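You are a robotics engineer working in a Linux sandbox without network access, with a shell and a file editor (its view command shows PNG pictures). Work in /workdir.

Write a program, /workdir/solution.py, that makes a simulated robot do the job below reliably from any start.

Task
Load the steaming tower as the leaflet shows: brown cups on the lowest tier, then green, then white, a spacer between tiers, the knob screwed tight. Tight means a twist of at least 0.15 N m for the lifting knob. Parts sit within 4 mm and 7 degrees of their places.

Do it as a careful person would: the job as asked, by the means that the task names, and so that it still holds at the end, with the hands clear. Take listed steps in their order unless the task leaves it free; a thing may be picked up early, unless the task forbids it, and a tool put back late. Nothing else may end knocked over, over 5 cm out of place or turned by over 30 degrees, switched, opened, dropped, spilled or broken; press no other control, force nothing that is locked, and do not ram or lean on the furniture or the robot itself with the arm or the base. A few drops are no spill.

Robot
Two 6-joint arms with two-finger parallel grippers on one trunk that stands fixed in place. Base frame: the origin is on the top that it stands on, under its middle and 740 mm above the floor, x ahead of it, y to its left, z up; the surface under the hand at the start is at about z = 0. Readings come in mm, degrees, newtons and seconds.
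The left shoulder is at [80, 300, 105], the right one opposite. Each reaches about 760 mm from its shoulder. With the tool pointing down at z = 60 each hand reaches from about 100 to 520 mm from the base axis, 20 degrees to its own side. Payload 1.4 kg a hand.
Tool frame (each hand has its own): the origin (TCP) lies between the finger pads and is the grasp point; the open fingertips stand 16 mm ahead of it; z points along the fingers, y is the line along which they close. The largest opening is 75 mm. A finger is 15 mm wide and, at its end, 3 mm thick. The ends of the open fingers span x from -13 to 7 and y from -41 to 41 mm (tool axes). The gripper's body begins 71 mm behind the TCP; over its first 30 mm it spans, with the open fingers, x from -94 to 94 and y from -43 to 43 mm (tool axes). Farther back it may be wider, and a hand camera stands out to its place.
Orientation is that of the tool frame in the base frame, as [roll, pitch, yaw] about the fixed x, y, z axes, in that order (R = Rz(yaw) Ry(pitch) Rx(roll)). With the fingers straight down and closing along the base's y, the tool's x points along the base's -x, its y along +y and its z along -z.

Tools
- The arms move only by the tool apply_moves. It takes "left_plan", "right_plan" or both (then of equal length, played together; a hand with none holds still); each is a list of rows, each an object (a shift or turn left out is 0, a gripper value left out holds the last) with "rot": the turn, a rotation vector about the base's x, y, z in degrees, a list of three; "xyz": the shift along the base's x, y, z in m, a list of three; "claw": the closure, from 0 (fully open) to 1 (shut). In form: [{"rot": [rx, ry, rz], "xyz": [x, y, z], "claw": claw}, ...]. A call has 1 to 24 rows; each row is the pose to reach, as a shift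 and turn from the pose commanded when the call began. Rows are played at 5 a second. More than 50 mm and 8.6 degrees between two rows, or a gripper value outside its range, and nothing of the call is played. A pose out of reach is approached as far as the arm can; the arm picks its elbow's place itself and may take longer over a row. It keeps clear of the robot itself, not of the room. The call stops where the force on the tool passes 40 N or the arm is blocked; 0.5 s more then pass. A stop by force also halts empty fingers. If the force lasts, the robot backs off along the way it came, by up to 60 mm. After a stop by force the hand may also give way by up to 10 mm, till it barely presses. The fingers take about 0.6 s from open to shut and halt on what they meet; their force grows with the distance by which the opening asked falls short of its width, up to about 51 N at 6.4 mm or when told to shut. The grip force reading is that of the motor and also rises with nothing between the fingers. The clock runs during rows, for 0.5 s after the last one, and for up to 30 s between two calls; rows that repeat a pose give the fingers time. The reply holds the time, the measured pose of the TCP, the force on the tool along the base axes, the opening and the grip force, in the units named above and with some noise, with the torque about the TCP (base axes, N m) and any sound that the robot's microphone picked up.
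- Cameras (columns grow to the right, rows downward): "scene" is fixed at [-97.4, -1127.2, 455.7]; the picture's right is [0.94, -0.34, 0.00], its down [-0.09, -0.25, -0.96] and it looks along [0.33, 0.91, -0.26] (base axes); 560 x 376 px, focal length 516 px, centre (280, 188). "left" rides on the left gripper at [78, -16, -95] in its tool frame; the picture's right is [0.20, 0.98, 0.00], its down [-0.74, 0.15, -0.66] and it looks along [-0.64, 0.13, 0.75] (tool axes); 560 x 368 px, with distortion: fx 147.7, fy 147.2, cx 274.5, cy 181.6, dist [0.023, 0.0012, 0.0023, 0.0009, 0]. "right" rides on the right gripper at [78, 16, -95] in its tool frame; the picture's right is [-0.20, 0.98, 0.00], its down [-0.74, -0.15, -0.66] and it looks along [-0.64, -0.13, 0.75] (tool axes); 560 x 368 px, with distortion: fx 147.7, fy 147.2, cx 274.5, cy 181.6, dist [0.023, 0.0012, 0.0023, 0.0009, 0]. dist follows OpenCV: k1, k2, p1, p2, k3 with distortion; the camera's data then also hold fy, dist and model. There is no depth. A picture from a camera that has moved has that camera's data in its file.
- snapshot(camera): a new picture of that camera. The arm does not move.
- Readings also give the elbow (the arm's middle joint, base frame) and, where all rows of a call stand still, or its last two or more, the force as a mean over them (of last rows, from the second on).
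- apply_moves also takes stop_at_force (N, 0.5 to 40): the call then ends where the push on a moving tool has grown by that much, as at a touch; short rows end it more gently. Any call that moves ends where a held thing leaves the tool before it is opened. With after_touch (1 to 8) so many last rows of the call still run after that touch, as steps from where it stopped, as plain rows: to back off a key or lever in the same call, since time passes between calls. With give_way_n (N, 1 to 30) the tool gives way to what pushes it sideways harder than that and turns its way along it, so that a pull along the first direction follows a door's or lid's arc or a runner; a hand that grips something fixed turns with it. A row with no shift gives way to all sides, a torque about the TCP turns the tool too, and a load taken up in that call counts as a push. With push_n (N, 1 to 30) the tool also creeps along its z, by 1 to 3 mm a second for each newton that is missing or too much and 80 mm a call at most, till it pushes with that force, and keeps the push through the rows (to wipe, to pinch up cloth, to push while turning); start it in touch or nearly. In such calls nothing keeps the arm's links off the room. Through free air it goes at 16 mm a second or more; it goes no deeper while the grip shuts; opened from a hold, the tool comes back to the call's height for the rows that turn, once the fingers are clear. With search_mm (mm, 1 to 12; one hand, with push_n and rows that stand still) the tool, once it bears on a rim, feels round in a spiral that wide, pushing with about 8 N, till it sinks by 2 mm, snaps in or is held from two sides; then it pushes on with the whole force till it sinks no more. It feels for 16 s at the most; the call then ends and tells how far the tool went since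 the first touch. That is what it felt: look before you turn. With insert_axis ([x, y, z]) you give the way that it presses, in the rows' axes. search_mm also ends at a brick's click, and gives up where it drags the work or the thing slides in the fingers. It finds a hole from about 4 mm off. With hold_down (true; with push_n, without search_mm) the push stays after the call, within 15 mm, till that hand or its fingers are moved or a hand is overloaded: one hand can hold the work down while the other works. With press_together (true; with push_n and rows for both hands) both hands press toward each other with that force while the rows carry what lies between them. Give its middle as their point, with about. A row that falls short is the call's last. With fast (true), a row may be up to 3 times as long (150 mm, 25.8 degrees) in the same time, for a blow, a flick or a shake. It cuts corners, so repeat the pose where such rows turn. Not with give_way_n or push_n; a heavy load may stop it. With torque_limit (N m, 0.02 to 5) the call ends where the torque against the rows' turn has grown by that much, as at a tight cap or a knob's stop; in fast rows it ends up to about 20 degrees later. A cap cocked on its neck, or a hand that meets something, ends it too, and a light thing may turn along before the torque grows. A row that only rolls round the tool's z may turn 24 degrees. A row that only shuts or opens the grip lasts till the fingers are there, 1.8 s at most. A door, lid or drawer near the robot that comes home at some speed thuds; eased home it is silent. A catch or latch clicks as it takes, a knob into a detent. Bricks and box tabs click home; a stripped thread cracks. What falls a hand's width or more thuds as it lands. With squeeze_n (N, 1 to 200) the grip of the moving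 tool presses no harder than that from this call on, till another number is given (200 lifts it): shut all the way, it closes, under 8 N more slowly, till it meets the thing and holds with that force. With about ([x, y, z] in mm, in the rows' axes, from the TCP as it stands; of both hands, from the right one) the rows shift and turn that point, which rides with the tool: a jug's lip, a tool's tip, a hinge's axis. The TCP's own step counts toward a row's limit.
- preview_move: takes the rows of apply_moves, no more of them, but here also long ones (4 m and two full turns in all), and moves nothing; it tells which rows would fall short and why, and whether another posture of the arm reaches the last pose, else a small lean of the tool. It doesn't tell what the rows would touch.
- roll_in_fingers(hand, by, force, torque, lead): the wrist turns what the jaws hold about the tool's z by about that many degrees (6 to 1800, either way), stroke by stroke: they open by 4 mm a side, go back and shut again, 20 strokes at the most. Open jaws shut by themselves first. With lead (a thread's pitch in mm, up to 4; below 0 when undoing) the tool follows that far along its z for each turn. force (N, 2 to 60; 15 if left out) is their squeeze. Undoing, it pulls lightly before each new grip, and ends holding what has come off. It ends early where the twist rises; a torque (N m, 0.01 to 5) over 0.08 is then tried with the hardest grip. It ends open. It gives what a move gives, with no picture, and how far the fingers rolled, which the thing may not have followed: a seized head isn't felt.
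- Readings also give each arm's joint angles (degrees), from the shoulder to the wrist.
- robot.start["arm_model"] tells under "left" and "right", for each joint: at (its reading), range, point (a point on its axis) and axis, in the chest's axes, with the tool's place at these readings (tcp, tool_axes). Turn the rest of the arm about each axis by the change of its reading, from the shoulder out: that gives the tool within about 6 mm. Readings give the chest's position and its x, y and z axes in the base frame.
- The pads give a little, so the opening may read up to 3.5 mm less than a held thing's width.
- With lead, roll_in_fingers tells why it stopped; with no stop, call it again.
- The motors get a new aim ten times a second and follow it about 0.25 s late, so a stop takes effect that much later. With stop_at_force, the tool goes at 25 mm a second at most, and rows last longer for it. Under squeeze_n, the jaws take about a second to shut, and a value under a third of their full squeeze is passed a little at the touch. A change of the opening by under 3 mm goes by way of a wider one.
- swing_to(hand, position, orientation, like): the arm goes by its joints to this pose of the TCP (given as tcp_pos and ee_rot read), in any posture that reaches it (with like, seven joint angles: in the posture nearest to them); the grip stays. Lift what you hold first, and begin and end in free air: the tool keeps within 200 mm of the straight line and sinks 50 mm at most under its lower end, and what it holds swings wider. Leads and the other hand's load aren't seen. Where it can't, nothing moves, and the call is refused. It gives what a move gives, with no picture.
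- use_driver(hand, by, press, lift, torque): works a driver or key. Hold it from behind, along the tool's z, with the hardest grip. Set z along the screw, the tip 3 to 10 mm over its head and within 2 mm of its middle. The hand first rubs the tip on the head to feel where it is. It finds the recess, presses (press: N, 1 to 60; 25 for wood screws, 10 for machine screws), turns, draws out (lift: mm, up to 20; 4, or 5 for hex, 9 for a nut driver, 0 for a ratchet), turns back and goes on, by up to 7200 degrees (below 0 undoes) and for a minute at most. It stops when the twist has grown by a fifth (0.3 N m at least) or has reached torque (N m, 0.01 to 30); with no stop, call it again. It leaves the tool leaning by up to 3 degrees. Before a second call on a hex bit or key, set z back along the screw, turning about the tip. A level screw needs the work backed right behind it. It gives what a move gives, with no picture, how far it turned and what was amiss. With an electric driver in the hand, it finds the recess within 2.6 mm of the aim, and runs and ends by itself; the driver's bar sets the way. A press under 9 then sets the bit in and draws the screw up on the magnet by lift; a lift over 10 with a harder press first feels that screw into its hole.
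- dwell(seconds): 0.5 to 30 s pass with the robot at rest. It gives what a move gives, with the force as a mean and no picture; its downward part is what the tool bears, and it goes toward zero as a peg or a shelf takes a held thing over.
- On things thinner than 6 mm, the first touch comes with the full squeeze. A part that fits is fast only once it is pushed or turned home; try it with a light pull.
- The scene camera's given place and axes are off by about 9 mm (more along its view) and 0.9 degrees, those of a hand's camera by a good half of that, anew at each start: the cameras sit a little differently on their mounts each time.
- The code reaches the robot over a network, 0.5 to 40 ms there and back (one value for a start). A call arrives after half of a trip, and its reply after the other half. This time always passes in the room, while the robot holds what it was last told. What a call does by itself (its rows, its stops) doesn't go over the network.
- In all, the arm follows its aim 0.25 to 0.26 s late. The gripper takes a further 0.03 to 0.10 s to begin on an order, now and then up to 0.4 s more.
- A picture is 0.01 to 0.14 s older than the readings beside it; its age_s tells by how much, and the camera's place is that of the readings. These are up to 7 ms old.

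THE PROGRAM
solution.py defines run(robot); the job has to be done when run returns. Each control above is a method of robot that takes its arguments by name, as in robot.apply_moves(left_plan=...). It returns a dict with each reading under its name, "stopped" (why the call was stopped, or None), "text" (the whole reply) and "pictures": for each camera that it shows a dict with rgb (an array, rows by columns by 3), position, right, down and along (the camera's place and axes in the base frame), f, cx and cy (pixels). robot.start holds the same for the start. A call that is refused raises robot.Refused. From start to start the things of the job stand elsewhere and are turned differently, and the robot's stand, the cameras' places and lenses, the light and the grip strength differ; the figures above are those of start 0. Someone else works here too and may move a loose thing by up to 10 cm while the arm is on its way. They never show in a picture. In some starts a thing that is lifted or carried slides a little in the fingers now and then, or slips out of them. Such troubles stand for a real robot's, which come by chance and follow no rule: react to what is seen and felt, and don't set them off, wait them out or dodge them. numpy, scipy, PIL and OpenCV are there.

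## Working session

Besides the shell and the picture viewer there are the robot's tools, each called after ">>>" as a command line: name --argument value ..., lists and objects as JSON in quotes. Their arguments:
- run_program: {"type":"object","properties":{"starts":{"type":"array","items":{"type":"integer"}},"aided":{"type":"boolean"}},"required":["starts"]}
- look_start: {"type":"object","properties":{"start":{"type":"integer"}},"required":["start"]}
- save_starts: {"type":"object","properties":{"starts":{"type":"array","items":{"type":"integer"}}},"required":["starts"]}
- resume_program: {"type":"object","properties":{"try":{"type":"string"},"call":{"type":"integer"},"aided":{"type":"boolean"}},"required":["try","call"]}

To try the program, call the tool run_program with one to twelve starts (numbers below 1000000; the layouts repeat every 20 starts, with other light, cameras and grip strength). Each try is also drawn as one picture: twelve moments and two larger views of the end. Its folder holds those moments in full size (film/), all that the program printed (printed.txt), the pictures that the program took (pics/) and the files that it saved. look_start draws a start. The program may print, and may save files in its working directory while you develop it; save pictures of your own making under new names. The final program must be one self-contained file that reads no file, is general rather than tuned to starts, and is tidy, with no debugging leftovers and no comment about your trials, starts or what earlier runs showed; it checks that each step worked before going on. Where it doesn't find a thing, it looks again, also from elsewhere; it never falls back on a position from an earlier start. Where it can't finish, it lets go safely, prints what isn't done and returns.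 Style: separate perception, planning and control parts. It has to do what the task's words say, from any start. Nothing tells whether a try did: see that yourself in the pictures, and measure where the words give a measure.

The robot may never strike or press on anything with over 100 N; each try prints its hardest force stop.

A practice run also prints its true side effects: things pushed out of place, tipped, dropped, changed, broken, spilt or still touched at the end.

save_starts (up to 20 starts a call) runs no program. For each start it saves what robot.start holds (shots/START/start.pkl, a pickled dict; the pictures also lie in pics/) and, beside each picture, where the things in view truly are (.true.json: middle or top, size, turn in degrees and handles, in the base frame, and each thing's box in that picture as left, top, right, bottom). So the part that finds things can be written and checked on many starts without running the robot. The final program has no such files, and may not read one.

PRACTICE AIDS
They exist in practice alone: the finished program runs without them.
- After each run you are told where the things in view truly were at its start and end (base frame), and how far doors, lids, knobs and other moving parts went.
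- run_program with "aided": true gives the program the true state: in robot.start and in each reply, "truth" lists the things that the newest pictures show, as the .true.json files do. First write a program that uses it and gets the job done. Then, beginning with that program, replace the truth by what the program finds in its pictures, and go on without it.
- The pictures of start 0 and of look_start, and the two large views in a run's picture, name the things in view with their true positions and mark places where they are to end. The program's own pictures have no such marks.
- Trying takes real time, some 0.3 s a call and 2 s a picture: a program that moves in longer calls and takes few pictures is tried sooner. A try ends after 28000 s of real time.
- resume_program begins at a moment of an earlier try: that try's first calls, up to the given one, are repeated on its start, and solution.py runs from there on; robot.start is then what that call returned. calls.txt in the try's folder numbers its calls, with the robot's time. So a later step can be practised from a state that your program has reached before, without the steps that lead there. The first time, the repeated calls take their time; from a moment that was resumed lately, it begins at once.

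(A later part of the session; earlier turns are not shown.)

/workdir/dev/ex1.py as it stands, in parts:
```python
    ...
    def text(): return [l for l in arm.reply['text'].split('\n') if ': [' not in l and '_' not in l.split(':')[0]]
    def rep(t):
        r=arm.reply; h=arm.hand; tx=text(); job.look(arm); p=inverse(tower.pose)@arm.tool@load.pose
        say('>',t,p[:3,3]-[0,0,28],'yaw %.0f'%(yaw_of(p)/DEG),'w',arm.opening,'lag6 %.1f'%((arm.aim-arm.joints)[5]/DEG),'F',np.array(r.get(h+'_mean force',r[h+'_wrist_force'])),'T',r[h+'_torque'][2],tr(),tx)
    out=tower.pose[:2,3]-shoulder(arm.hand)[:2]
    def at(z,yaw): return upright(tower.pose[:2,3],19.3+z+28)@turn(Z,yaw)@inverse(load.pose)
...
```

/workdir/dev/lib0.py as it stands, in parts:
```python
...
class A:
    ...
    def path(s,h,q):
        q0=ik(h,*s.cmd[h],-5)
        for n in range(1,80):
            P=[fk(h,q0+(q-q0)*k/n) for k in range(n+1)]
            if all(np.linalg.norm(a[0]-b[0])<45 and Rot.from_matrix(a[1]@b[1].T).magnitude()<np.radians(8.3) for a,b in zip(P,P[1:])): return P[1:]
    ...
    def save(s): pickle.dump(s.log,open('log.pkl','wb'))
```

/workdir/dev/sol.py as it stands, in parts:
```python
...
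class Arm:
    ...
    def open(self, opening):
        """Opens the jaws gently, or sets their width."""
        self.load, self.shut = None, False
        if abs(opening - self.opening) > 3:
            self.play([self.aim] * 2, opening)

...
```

View /workdir/dev/ends_024.png

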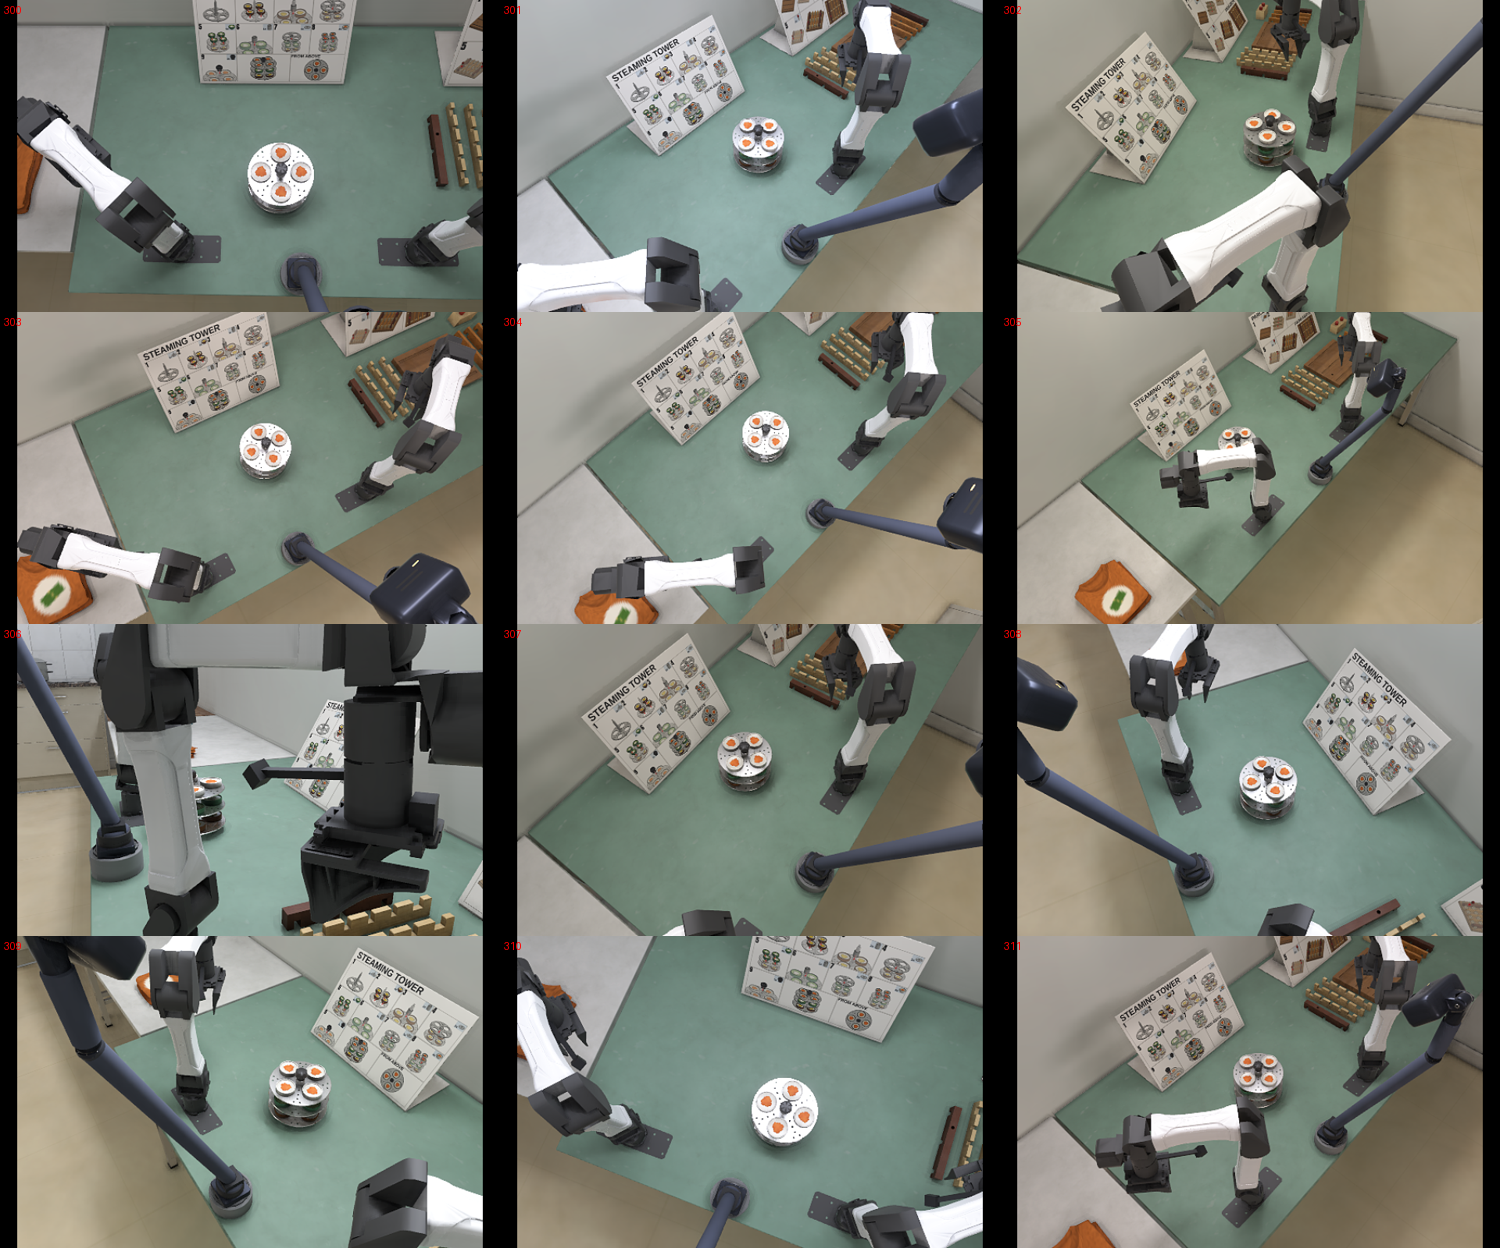

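```bash
cd /workdir; sed -n '1915,2389p' solution.py
```

```text
        self.play([self.aim] * 3, 0.0, squeeze_n=squeeze)

    def shoot(self):
        picture = self.robot.snapshot(camera=self.hand)["pictures"][self.hand]
        return Shot(self.hand, picture["rgb"], self.joints, self.joints - self.aim, self.opening)


# ======================================================================================
# The job
# ======================================================================================

# Looks over the table: bearing (toward the other arm), distance and roll of the hand.
SURVEY = ((-60, 260, -75), (-25, 260, -75), (10, 260, -75), (45, 260, -75), (60, 370, 0), (30, 370, 0),
          (0, 370, 0), (-30, 370, 0), (-10, 280, 75), (25, 280, 75), (60, 280, 75), (40, 215, 0), (-5, 215, 0))
PARK = (-50, 215, 0)
SURVEY_HEIGHT = 185.0
TRIES = 16      # for each step of the leaflet


def lookout(hand, bearing, distance, roll):
    return pose_of(hand, [bearing * DEG * SIDE[hand], distance, SURVEY_HEIGHT, roll * DEG * SIDE[hand], 0, 0])


class Job:
    def __init__(self, robot):
        self.arms = {hand: Arm(robot, hand) for hand in SIDE}
        self.models = {hand: arm.model for hand, arm in self.arms.items()}
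        self.lenses = {hand: Lens(robot.start["pictures"][hand]) for hand in SIDE}
        self.tables = {}
        self.world = World()
        self.active = self.arms["right"]        # the other arm is parked
        self.failed = []                        # hand and grasp of each transfer that went wrong
        self.twists = [0.15]                    # what each step of turning the knob took, after a first guess
        self.hitches = (Hitch, robot.Refused, np.linalg.LinAlgError)

    # ---- Looking

    def view(self, shot):
        model = self.models[shot.hand]
        view = View(shot.rgb, self.lenses[shot.hand], self.tables[shot.hand], model.camera(shot.joints, shot.lag))
        view.hide(model.tool(shot.joints, shot.lag), hand_pieces(shot.hand, shot.opening)[:-2])
        return view

    def look(self, arm):
        return self.view(arm.shoot())

    def sweep(self, arm, aside):
        """Pictures of the table from high above."""
        shots = []
        arm.swing(reach(arm.model, raised(arm.tool, SURVEY_HEIGHT - arm.tool[2, 3])[None], 40 * DEG)[0])
        for stance in (*np.add(SURVEY, [aside, 0, 0]), PARK):
            arm.follow(reach(arm.model, lookout(arm.hand, *stance)[None], 40 * DEG))
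            shots.append(arm.shoot())
        self.tables[arm.hand] = np.median([table_colour(shot.rgb) for shot in shots], axis=0)
        return shots

    def survey(self):
        """Looks over the table with both hands, calibrates the arms and maps the parts and the room."""
        shots = []
        for aside in (0, -15):
            shots += [shot for arm in self.arms.values() for shot in self.sweep(arm, aside)]
            for first_pass in (True, False):
                for shot in shots:
                    shot.sightings = find_landmarks(self.view(shot))
                calibrate(self.models, shots)
                for hand in self.arms if first_pass else ():
                    fit_mount(self.models[hand], self.lenses[hand], [shot for shot in shots if shot.hand == hand])
            self.world = World()
            if self.world.chart([self.view(shot) for shot in shots]):
                return
        raise Hitch("the tower was not found")

    def peek(self, arm, poses):
        """Views from those of some poses that can be reached."""
        views = []
        for pose in poses:
            with contextlib.suppress(NoWay):
                self.travel(arm, self.overlook(arm, pose))
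                views.append(self.look(arm))
                self.world.update(views[-1])
        return views

    def inspect(self, place):
        """Close views of a place from three sides."""
        def strain(arm):
            return max(abs(norm((place - shoulder(arm.hand))[:2]) - 310), 110) - 40 * (arm is self.active)

        arm = min(self.arms.values(), key=strain)
        return self.peek(arm, plan_inspection(Space(self.world), arm.model, place))

    def search(self, kind):
        """Looks for the parts of a kind whose place is not known: under the hand, wherever something
        like one shows, and all over the table. Gives one that has fallen over, if it finds one."""
        world, under = self.world, self.active.tool[:3, 3]
        origin = np.r_[under[:2], world.tower.floor(under) + FACE[kind] / 2]
        arms = sorted(self.arms.values(), key=lambda arm: arm is not self.active)
        lookouts = [(arm, [lookout(arm.hand, *stance)]) for arm in arms for stance in SURVEY]
        hints, visited = [origin], []
        while world.lacks(kind):
            hints = [part.pose[:3, 3] for part in world.loose(kind) if part.votes == 1] + hints
            hints = [hint for hint in hints if all(norm((hint - place)[:2]) > 45 for place in visited)]
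            if hints and len(visited) < 20:
                visited.append(hints[0])
                views = self.inspect(hints[0])
            elif lookouts:
                views = self.peek(*lookouts.pop(0))
            else:
                break
            world.tower.admit(views, kind)
            for pose in find_fallen(views, kind, world) if world.lacks(kind) else ():
                if len(views) > 1 and norm((middle_of(kind, pose) - visited[-1])[:2]) < 60:
                    return Part(kind, pose)
                hints.append(middle_of(kind, pose))
            hints.sort(key=lambda hint: norm(hint - origin))
        return None

    def feel_for_spacer(self, arm):
        """Shuts the jaws round the post to tell whether a lost spacer has dropped onto it."""
        tower, grip = self.world.tower, GRIPS["spacer"]
        seat = tower.seats("spacer")[0]
        tool, entry = plan_feeling(Space(self.world), arm.model, tower, seat), entry_height("spacer", seat)
        self.travel(arm, raised(tower.pose @ tool, entry), wary=False)
        arm.open(grip.opening)
        tower.track(self.look(arm), widely=False)
        arm.settle(tower.pose @ tool, 2.0)
        arm.close(8.0)
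        if abs(arm.opening - grip.width) < 3:
            tower.stack.append(Part("spacer", seat))
        arm.let_go()
        arm.glide(raised(tower.pose @ tool, entry), pace=0.4, lean=15 * DEG)

    def check_load(self, arm):
        """Measures how the held part lies in the fingers. Gives the view, with that part masked."""
        view, load = self.look(arm), arm.load
        load.pose = inverse(arm.tool) @ refit(view, load.kind, arm.tool @ load.pose, SLIDING)
        view.hide(arm.tool @ load.pose, load.corners(), windows=load.windows())
        return view

    def find_tower(self, arm, view):
        """Finds the tower in a view, or else from other places nearby."""
        tower, tried = self.world.tower, [arm.tool]
        while not tower.track(view):
            if len(tried) > 4:
                raise Hitch("the tower is not in view")
            tried.append(plan_viewpoint(Space(self.world), arm.model, view, tower, tried, arm.opening, arm.load))
            self.travel(arm, tried[-1])
            view = self.check_load(arm) if arm.load else self.look(arm)

    # ---- Moving

    def travel(self, arm, goal, wary=True, short=0.0):
        """Takes the hand through free air, to a goal or some way short of it, after parking the other arm."""
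        if arm is not self.active:
            self.park()
            arm.retake()    # a stop of one arm resets the commanded pose of both
        self.active = arm
        route = plan_route(Space(self.world), arm.model, arm.tool, goal, arm.opening, arm.load, wary)
        far = np.flatnonzero(norm(arm.model.tool(route)[:, :2, 3] - goal[:2, 3]) >= short)
        arm.follow(route[:far.max(initial=0) + 1], 0.8 if arm.load else 1.0)

    def park(self):
        self.travel(self.active, lookout(self.active.hand, *PARK))

    def overlook(self, arm, pose):
        """The lowest pose over a given one that is safe even if the tower has been moved."""
        poses = np.array([raised(pose, by) for by in range(0, 150, 10)])
        joints = reach(arm.model, poses, most_lean(arm.load))
        valid = np.isfinite(joints).all(1)
        if not valid.any():
            raise NoWay("a pose is out of reach")
        return poses[valid][Space(self.world).crowding(arm.model, joints[valid], arm.load).argmin()]

    # ---- Picking up

    def confirm(self, arm, part, may_be_hidden=False):
        """Looks at a part again; it and the tower must be where the plan had them."""
        before = np.array([part.pose[:3, 3], self.world.tower.pose[:3, 3]])
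        view = self.look(arm)
        if part not in self.world.update(view):
            fitted = refit(view, part.kind, part.pose, LEVEL)
            if part not in self.world.candidates or (fitted is part.pose and not may_be_hidden):
                self.world.doubt(part)
                raise Hitch(f"the {part.kind} is not where it was")
            part.pose = upright(fitted[:2, 3], FACE[part.kind], yaw_of(fitted))
        if norm(before - [part.pose[:3, 3], self.world.tower.pose[:3, 3]]).max() > 8:
            raise Hitch(f"the {part.kind} or the tower has moved")

    def check_room(self, arm, pose, without=()):
        joints = reach(arm.model, pose[None], 8 * DEG)
        if Space(self.world, without).spare(arm.model, joints, arm.opening, arm.load)[0] < -3:
            raise Hitch("something is in the way")

    def pick(self, arm, part, hold):
        grip, yaw = GRIPS[part.kind], yaw_of(part.pose)

        def grasp():
            return part.pose @ turn(Z, yaw + wrap(yaw_of(part.pose) - yaw, QUARTER) - yaw_of(part.pose)) @ inverse(hold)

        self.travel(arm, self.overlook(arm, raised(grasp(), HOVER)))
        arm.open(grip.opening)
        if arm.tool[2, 3] > grasp()[2, 3] + HOVER + 15:
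            self.confirm(arm, part, may_be_hidden=True)
            self.travel(arm, raised(grasp(), HOVER), wary=False)
        self.confirm(arm, part)
        self.check_room(arm, grasp(), [part])
        arm.settle(raised(grasp(), 16), 2.0)
        arm.settle(grasp(), 1.0, tries=2)
        part.pose = refit(self.look(arm), part.kind, part.pose, LEVEL)
        arm.settle(grasp(), 1.5, tries=2)
        arm.close(grip.squeeze)
        self.world.forget(part)
        if abs(arm.opening - grip.width + 1) > 4.5:
            raise Hitch(f"the fingers missed the {part.kind}")
        arm.hold(part.kind, refit(self.look(arm), part.kind, grasp() @ hold, LEVEL))
        arm.rise(HOVER + 5)
        self.check_load(arm)

    def right(self, part):
        """Takes a fallen part and stands it on the table."""
        grip = LOW_GRIPS[part.kind]
        self.world.forget_unsure(part.kind)
        ways = {arm: plan_gathering(Space(self.world), arm.model, part, self.failed) for arm in self.arms.values()}
        arm = min(ways, key=lambda arm: ways[arm][0] - 15 * (arm is self.active))
        cost, grasp = ways[arm]
        if np.isinf(cost):
            raise NoWay(f"the fallen {part.kind} is out of reach")
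        self.failed.append((arm.hand, grasp))
        self.travel(arm, self.overlook(arm, raised(grasp, HOVER)))
        arm.open(grip.opening)
        self.travel(arm, raised(grasp, HOVER), wary=False)
        arm.settle(raised(grasp, 24), 2.0)
        arm.settle(grasp, 1.5, tries=2)
        arm.close(grip.squeeze)
        if arm.opening < 0.7 * grip.width:
            raise Hitch(f"the fingers missed the fallen {part.kind}")
        arm.hold(part.kind, part.pose)
        arm.rise(HOVER)
        self.put_away(arm)
        self.failed.pop()

    # ---- Putting down

    def put_away(self, arm):
        """Stands the held part on a free place near where it was taken."""
        space = Space(self.world)
        places = free_places(space, arm.load.kind, 18, [arm.hand], [arm.source])
        if elbow_room(space, arm.source[None])[0] > RADIUS[arm.load.kind] + 1:
            places.append(arm.source)
        self.set_down(arm, plan_standing(space, arm.model, arm.load, places))

    def set_down(self, arm, spot):
        """Puts the held part on the table, in a given pose."""
        self.travel(arm, self.overlook(arm, arm.holding_at(raised(spot, HOVER))))
        self.world.update(self.check_load(arm))
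        self.check_room(arm, arm.holding_at(raised(spot, 8)))
        self.travel(arm, arm.holding_at(raised(spot, HOVER)), wary=False)
        arm.settle(arm.holding_at(raised(spot, 6)), 2.0)
        arm.glide(arm.holding_at(raised(spot, -1)), free=False)
        self.world.candidates.append(Part(arm.load.kind, upright(spot[:2, 3], FACE[arm.load.kind], yaw_of(spot))))
        arm.let_go()
        arm.rise(HOVER)
        self.world.update(self.look(arm))

    def over(self, arm, seat, height):
        """The tool pose that has the held part at a height over a seat."""
        return arm.holding_at(raised(self.world.tower.pose @ seat, height))

    def bring(self, arm, seats):
        """Carries the held part to just over a seat. Gives that seat, turned as the part will be."""
        tower, load = self.world.tower, arm.load
        for _ in range(4):
            planned = tower.pose
            k, yaw = plan_setting(Space(self.world), arm.model, load, [planned @ seat for seat in seats],
                                  tower_rise(load.kind, seats[0], load.pose))
            seat = seats[k] @ turn(Z, yaw)
            entry = entry_height(load.kind, seat)
            self.travel(arm, self.over(arm, seat, entry + 8), wary=False, short=RADIUS[load.kind] + 65)
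            if not tower.track(self.check_load(arm)):
                self.travel(arm, self.overlook(arm, self.over(arm, seat, entry + 8)))
                self.find_tower(arm, self.check_load(arm))
            if norm(((tower.pose - planned) @ seat)[:3, 3]) < 8:
                self.travel(arm, self.over(arm, seat, entry + 8), wary=False)
                tower.track(self.check_load(arm), widely=False)
                return seat
        raise Hitch("the tower keeps moving")

    def thread(self, arm, seat):
        """Lowers the held part until the post, or the stud, is felt to have entered it."""
        contact, entry = contact_height(arm.load.kind, seat), entry_height(arm.load.kind, seat)
        sink = 3.5 if arm.load.kind == "knob" else 6.0
        for _ in range(4):
            goal = self.over(arm, seat, contact)
            hover = nodded(reach(arm.model, goal[None], 5 * DEG)[0], entry - contact)
            if np.isnan(hover).any():
                break
            arm.settle(arm.model.tool(hover), 1.0, lean=5 * DEG)
            arm.nod(-sink - 5 - arm.miss(goal)[2], free=False)
            if arm.miss(goal)[2] > -sink:
                arm.nod(-8, free=False)
            if arm.miss(goal)[2] > -sink:
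                arm.feel_down()
            self.check_load(arm)
            miss = arm.miss(self.over(arm, seat, contact))
            if miss[2] < -sink and norm(miss[:2]) < 7:
                return
            arm.rise(entry - contact - miss[2])
            self.world.tower.track(self.check_load(arm))
        raise Hitch(f"the {arm.load.kind} does not go on")

    def lower(self, arm, seat):
        """Takes the held part down to its seat, or as near as the hand can go."""
        kind = arm.load.kind
        lowest = release_height(kind, seat, arm.load.pose)
        for _ in range(3):
            if kind in CUPS:
                arm.settle(self.over(arm, seat, 20), 1.5, tries=3, lean=10 * DEG)
                arm.settle(self.over(arm, seat, 8), 1.0, tries=3, lean=6 * DEG)
            arm.glide(self.over(arm, seat, lowest), free=False)
            self.check_load(arm)
            miss = arm.miss(self.over(arm, seat, lowest))
            if max(norm(miss[:2]), miss[2]) < (4 if kind in CUPS else 8):
                return
        raise Hitch(f"the {kind} does not reach its seat")

    def place(self, arm, seats):
        """Puts the held part on the tower."""
        tower, kind = self.world.tower, arm.load.kind
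        seat = self.bring(arm, seats)
        if kind not in CUPS:
            self.thread(arm, seat)
        if kind == "knob":
            hold, arm.load = arm.load.pose, None
            tower.stack.append(Part(kind, seat))
            self.stroke(arm, hold)
            return
        self.lower(arm, seat)
        away = self.over(arm, seat, entry_height(kind, seat) - 10 * (kind not in CUPS))
        tower.stack.append(Part(kind, seat))
        arm.let_go()
        arm.glide(away, pace=0.4, lean=15 * DEG)
        view = self.look(arm)
        self.world.update(view)
        if kind != "spacer" and not tower.bears(view, kind, seat):      # a spacer was felt to be on the post
            tower.stack.pop()
            raise Hitch(f"the {kind} is not seen on its seat")

    # ---- Screwing

    def stroke(self, arm, hold):
        """Turns the knob as far as one grasp can; tells whether it has become tight."""
        tower, grip = self.world.tower, GRIPS["knob"]
        turns = len(self.twists) / 24
        knob = raised(tower.pose @ tower.stack[-1].pose, max(THREAD_LENGTH - PITCH * turns, 2))
        tools = plan_stroke(Space(self.world), arm.model, knob, hold, arm.tool if arm.shut else None)
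        if not len(tools):
            raise NoWay("the knob is out of reach")
        if not arm.shut:
            here = norm(gap(arm.tool, tools)[:, 3:]).argmin()
            if norm((arm.tool - tools[here])[:2, 3]) > 10:
                self.travel(arm, raised(tools[here], 30), wary=False)
                self.find_tower(arm, self.look(arm))
                return False
            arm.open(grip.opening)
            arm.follow(reach(arm.model, tools[here::-1], 3 * DEG))
            arm.settle(tools[0], 1.2)
            arm.close(grip.squeeze)
            if abs(arm.opening - grip.width) > 4:
                tower.stack.pop()
                raise Hitch("the knob is not on the stud")
        tight = arm.wind(raised(tools, -5), self.twists)
        arm.open(grip.opening)
        tower.track(self.look(arm))
        return tight

    def tighten(self):
        tower = self.world.tower
        seat = tower.stack[-1].pose
        hand, hold = plan_twisting(Space(self.world), self.models, raised(tower.pose @ seat, THREAD_LENGTH),
                                   self.active.hand)
        arm = self.arms[hand]
        if not any(self.stroke(arm, hold) for _ in range(40)):
            raise Hitch("the knob does not get tight")
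        arm.rise(25)
        view = self.look(arm)
        tower.track(view)
        if SEAT_TOLERANCE < tower.misfit(view, "knob", seat) < np.inf:
            raise Hitch("the knob binds before it is home")
        tower.tight = True

    # ---- The whole job

    def add(self, kind):
        """Takes the next step toward having one more part of a kind on the tower."""
        missing = self.world.missing(kind)
        if kind == "spacer" and self.world.lacks(kind) and self.world.tower.floor(self.active.tool[:3, 3]):
            self.feel_for_spacer(self.active)
        fallen = self.search(kind)
        if fallen:
            self.right(fallen)
        elif self.world.missing(kind) == missing:
            clearing = kind == "tier" and plan_clearing(self.world, self.models, self.failed)
            self.transfer(clearing or Planner(self.world, self.models, kind, self.failed).choose())

    def transfer(self, move):
        arm, seats = self.arms[move.hand], self.world.tower.seats(move.part.kind)
        self.failed.append((move.hand, move.part.pose @ inverse(move.hold)))
        self.pick(arm, move.part, move.hold)
        if move.seat is None:
            _, yaw = plan_setting(Space(self.world), arm.model, arm.load, [move.spot], TABLE_RISE)
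            self.set_down(arm, move.spot @ turn(Z, yaw))
        else:
            self.place(arm, sorted(seats, key=lambda seat: abs(seat - move.seat).sum()))
        self.failed.pop()

    def recover(self):
        """Gets the hand free after a hitch, putting down what it holds."""
        arm = self.active
        if not arm.load:
            arm.let_go()
        near_tower = norm((arm.tool - self.world.tower.pose)[:2, 3]) < 100
        arm.rise(max((170 if near_tower else 80) - arm.tool[2, 3], 0))
        if arm.load:
            self.put_away(arm)
        self.world.update(self.look(arm))

    def work(self):
        """Takes the leaflet's steps in turn, trying each again after a hitch."""
        tower, tries, troubled = self.world.tower, collections.Counter(), False
        while not tower.tight and tries[len(tower.stack)] < TRIES:
            step = len(tower.stack)
            tries[step] += 1
            try:
                if troubled:
                    self.recover()
                troubled = False
                if step < len(LEAFLET):
                    self.add(LEAFLET[step])
                else:
                    self.tighten()
            except self.hitches as hitch:
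                print(f"Step {step + 1}: {hitch}.")
                troubled = True

    def shed(self):
        """Lowers a part that could not be put away onto whatever is under it, and lets go."""
        arm = self.active
        if arm.load:
            poses = np.array([raised(arm.tool, -by) for by in range(0, 200, 3)])
            joints = reach(arm.model, poses[1:], most_lean(arm.load))
            free = Space(self.world).spare(arm.model, joints, arm.opening, arm.load) > -2
            arm.glide(poses[free.argmin()], lean=most_lean(arm.load), free=False)
            arm.let_go()
            arm.rise(HOVER)

    def leave(self):
        """Leaves the hands empty and clear of the work."""
        for step in (self.recover, self.shed, self.park) if self.world.tower else ():
            with contextlib.suppress(*self.hitches):
                step()

    def undone(self):
        tower = self.world.tower or Tower(None)
        return [f"put on a {kind}" for kind in LEAFLET[len(tower.stack):]] + ["tighten the knob"] * (not tower.tight)


def run(robot):
    job = Job(robot)
    try:
        job.survey()
        job.work()
    except job.hitches as hitch:
        print(f"Survey: {hitch}.")
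    finally:
        job.leave()
        print(f"Not done: {', '.join(job.undone())}." if job.undone() else "The tower is loaded and its knob is tight.")
```

```bash
cd /workdir; cat dev/lk.py | head -40; ls runs/024_start307/pics | head -80 | tr '\n' ' '; echo; sed -n '60,150p' runs/024_start307/calls.txt | tr '\n' ';' ; echo; sed -n '1875,1912p' solution.py; grep -n "def bears" -A32 solution.py
```

```text
import pickle,sys,numpy as np,cv2
from sol import *
from vis0 import mont
np.set_printoptions(precision=2,suppress=True,linewidth=220)
def looks(run):
    f=open(f'/workdir/runs/{run}/looks.pkl','rb'); out=[]
    while 1:
        try: out.append(pickle.load(f))
        except Exception as e: return out
def sheet(ims,cols,fn,scale=1):
    ims=[cv2.resize(i,None,fx=scale,fy=scale,interpolation=cv2.INTER_CUBIC) for i in ims]
    while len(ims)%cols: ims.append(ims[0]*0)
    cv2.imwrite('/workdir/v/'+fn,np.vstack([np.hstack(ims[k:k+cols]) for k in range(0,len(ims),cols)])[...,::-1])
def lab(im,t):
    im=np.ascontiguousarray(im).copy(); cv2.putText(im,str(t),(4,14),0,0.45,(255,255,0)); return im
def zoom(v,T,size=70,n=280,gain=150,gamma=1.0):
    c=v.camera[:3,3]; z=(T-c)/norm(T-c); x=np.cross(z,[0,0,1]); x/=norm(x); y=np.cross(z,x)
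    g=np.linspace(-size/2,size/2,n); rgb,seen=v.sample(np.eye(4),T+g[None,:,None]*x+g[:,None,None]*y,cv2.INTER_CUBIC)
    im=np.ascontiguousarray(np.clip(np.maximum(rgb,0)**gamma*gain,0,255).astype(np.uint8))
    def px(P):
        r=P-c; r=r/(r@z)[...,None]*norm(T-c); return (np.stack([r@x,r@y],-1)/size+.5)*(n-1)
    return im,px
def dots(im,P,c=(255,0,0)):
    for p in np.reshape(P,(-1,2)): cv2.circle(im,tuple((p*16).astype(int)),12,c,-1,cv2.LINE_AA,4)
def calls(run,upto=10**9):
    f=open(f'/workdir/runs/{run}/calls.pkl','rb'); out=[]
    while len(out)<=upto:
        try: out.append(pickle.load(f))
        except Exception as e: break
    return out
import glob,os
Tower.play=0.0
NAME={'bean':CUPS[0],'pand':CUPS[1],'shri':CUPS[2],'cup ':'tier','tier':'spacer','lift':'knob','towe':'base'}
def index(d):
    if not os.path.exists(d+'/idx.pkl'):
        f=open(d+'/looks.pkl','rb'); out=[]
        while 1:
            o=f.tell()
            try: l=pickle.load(f)
            except Exception: break
000_left.json 000_left.png 000_right.json 000_right.png 000_scene.json 000_scene.png 004_left.json 004_left.png 006_left.json 006_left.png 008_left.json 008_left.png 011_left.json 011_left.png 013_left.json 013_left.png 016_left.json 016_left.png 018_left.json 018_left.png 020_left.json 020_left.png 023_left.json 023_left.png 025_left.json 025_left.png 027_left.json 027_left.png 030_left.json 030_left.png 032_left.json 032_left.png 035_left.json 035_left.png 039_right.json 039_right.png 041_right.json 041_right.png 043_right.json 043_right.png 046_right.json 046_right.png 048_right.json 048_right.png 051_right.json 051_right.png 053_right.json 053_right.png 055_right.json 055_right.png 058_right.json 058_right.png 060_right.json 060_right.png 062_right.json 062_right.png 065_right.json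 065_right.png 067_right.json 067_right.png 070_right.json 070_right.png 074_right.json 074_right.png 077_right.json 077_right.png 080_right.json 080_right.png 082_right.json 082_right.png 084_right.json 084_right.png 086_right.json 086_right.png 092_right.json 092_right.png 095_right.json 095_right.png 098_right.json 098_right.png 
60 114.3 s apply_moves;61 114.4 s snapshot;62 116.3 s apply_moves;63 117.6 s apply_moves;64 117.7 s snapshot;65 120.4 s apply_moves;66 120.5 s snapshot;67 122.4 s apply_moves;68 122.5 s snapshot;69 124.7 s apply_moves;70 124.8 s snapshot;71 126.6 s apply_moves;72 126.7 s snapshot;73 128.2 s apply_moves;74 129.6 s apply_moves;75 130.7 s apply_moves;76 131.8 s apply_moves;77 131.9 s snapshot;78 133.0 s apply_moves;79 134.6 s apply_moves;80 134.6 s snapshot;81 137.7 s apply_moves;82 137.7 s snapshot;83 141.1 s apply_moves;84 141.1 s snapshot;85 145.3 s apply_moves;86 145.3 s snapshot;87 148.1 s apply_moves;88 148.2 s snapshot;89 153.9 s apply_moves;90 155.0 s apply_moves;91 155.1 s snapshot;92 156.7 s apply_moves;93 158.1 s apply_moves;94 158.1 s snapshot;95 160.5 s apply_moves;96 160.5 s snapshot;97 162.5 s apply_moves;98 162.5 s snapshot;99 165.0 s apply_moves;100 165.1 s snapshot;101 167.0 s apply_moves;102 167.0 s snapshot;103 168.6 s apply_moves;104 169.9 s apply_moves;105 171.1 s apply_moves;106 171.1 s snapshot;107 172.2 s apply_moves;108 173.8 s apply_moves;109 173.8 s snapshot;110 178.2 s apply_moves;111 179.3 s apply_moves;112 179.4 s snapshot;113 181.2 s apply_moves;114 182.3 s apply_moves;115 183.7 s apply_moves;116 184.8 s apply_moves;117 184.9 s snapshot;118 187.4 s apply_moves;119 187.5 s snapshot;120 189.4 s apply_moves;121 189.5 s snapshot;122 195.2 s apply_moves;123 195.3 s snapshot;124 199.6 s apply_moves;125 199.7 s snapshot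;126 201.2 s apply_moves;127 202.6 s apply_moves;128 203.7 s apply_moves;129 203.8 s snapshot;130 204.9 s apply_moves;131 206.5 s apply_moves;132 206.5 s snapshot;133 211.0 s apply_moves;134 212.1 s apply_moves;135 212.1 s snapshot;136 213.5 s apply_moves;137 213.6 s snapshot;138 215.3 s apply_moves;139 216.6 s apply_moves;140 216.7 s snapshot;141 219.2 s apply_moves;142 219.2 s snapshot;143 221.2 s apply_moves;144 221.2 s snapshot;145 222.8 s apply_moves;146 222.9 s snapshot;147 225.8 s apply_moves;148 225.8 s snapshot;149 227.4 s apply_moves;150 228.8 s apply_moves;

    def feel_down(self):
        """Presses down lightly and feels round until the held part sinks."""
        self.read(self.robot.apply_moves(**{f"{self.hand}_plan": [{}] * 2}, push_n=6, search_mm=4,
                                         insert_axis=[0, 0, -1]))
        self.retake()

    def wind(self, tools, twists):
        """Turns the tool through poses, a little at a time, adding the twist that each step takes to
        a list. Ends, and tells so, when that has grown to a tight screw's and stays there."""
        path = reach(self.model, tools, 3 * DEG)

        def is_tight(stretch):
            self.follow(stretch, free=False)
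            twists.append((self.reply[f"{self.hand}_torque"][2] + (self.STIFFNESS * (self.aim - self.joints))[5]) / 2)
            grown = np.array(twists[-3:]) - np.median(twists)
            return grown[-1] > 1.5 * TIGHT or grown.min() > TIGHT

        return any(is_tight(path[k:k + 3]) and is_tight(path[k + 3:k + 4]) for k in range(1, len(path) - 3, 3))

    def rise(self, by):
        self.glide(raised(self.tool, by), pace=0.3, lean=most_lean(self.load))

    def open(self, opening):
        """Opens the jaws gently, or sets their width."""
        self.load, self.shut = None, False
        if abs(opening - self.opening) > 3:
            self.play([self.aim] * 2, opening)

    def let_go(self):
        if self.shut:
            self.open(max(self.opening, GRIPS["spacer"].width) + RELEASE + 1)

    def hold(self, kind, pose):
        """Notes that the shut jaws hold a part, which they have centred."""
        self.load, self.source = Part(kind, inverse(self.tool) @ pose), pose[:3, 3]
        self.load.pose[1, 3] = 0

897:    def bears(self, view, kind, seat):
898-        return self.misfit(view, kind, seat) < SEAT_TOLERANCE + THREAD_LENGTH * (kind == "knob")
899-
900-    def admit(self, views, kind):
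901-        """Notes parts that are seen on free seats."""
902-        enough = 1 if kind in CUPS[:2] else 2
903-        self.stack += [Part(kind, seat) for seat in self.seats(kind)
904-                       if sum(self.bears(view, kind, seat) for view in views) >= enough]
905-
906-
907-def find_landmarks(view):
908-    """Cups and discs in the camera's frame, found without trusting the camera's pose."""
909-    centre = carry(view.camera, np.array([0, 0, 120.0]))
910-    found = find_cups(view, upright(centre, FACE[CUPS[0]]), 380) + find_discs(view, upright(centre, 11), 420)
911-    return [Sighting(s.kind, inverse(view.camera) @ s.pose, s.information, s.share) for s in found]
912-
913-
914-def refit(view, kind, pose, slack):
915-    """The exact pose of a part near a pose; that pose itself if the part cannot be made out."""
916-    fit = fit_disc(view, kind, pose) if kind in DISCS else fit_round(view, kind, pose, slack, (4, 2))
917-    return fit.pose if fit and fit.share > (0.35 if kind in DISCS else 0.55) else pose
918-
919-
920-def find_parts(view, kinds, centre, half):
921-    """Sightings of parts that stand on the table round a place."""
922-    found = []
923-    if set(kinds) & set(CUPS):
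924-        found += find_cups(view, upright(centre, FACE[CUPS[0]]), half)
925-    if "spacer" in kinds:
926-        found += find_spacers(view, upright(centre, FACE["spacer"]), half)
927-    if "knob" in kinds:
928-        found += find_knobs(view, upright(centre, FACE["knob"]), half)
929-    if set(kinds) & set(DISCS):
```

```bash
cd /workdir; python - <<'E'
import glob,os
from PIL import Image, ImageDraw
fs=[f for f in sorted(glob.glob('runs/024_start307/pics/*.png')) if 84<=int(os.path.basename(f)[:3])<=150][:20]
print([os.path.basename(f) for f in fs])
ims=[]
for f in fs:
    im=Image.open(f).convert('RGB').crop((130,40,450,300)).resize((400,325)); ImageDraw.Draw(im).text((4,4),os.path.basename(f),fill='red'); ims.append(im)
w,h=ims[0].size
M=Image.new('RGB',(4*w,5*h))
for i,im in enumerate(ims): M.paste(im,((i%4)*w,(i//4)*h))
M.save('dev/m307.png')
E
```

```text
['084_right.png', '086_right.png', '092_right.png', '095_right.png', '098_right.png', '100_right.png', '103_right.png', '105_right.png', '109_right.png', '112_right.png', '114_right.png', '117_right.png', '119_right.png', '121_right.png', '126_right.png', '129_right.png', '132_right.png', '138_right.png', '140_right.png', '142_right.png']
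```

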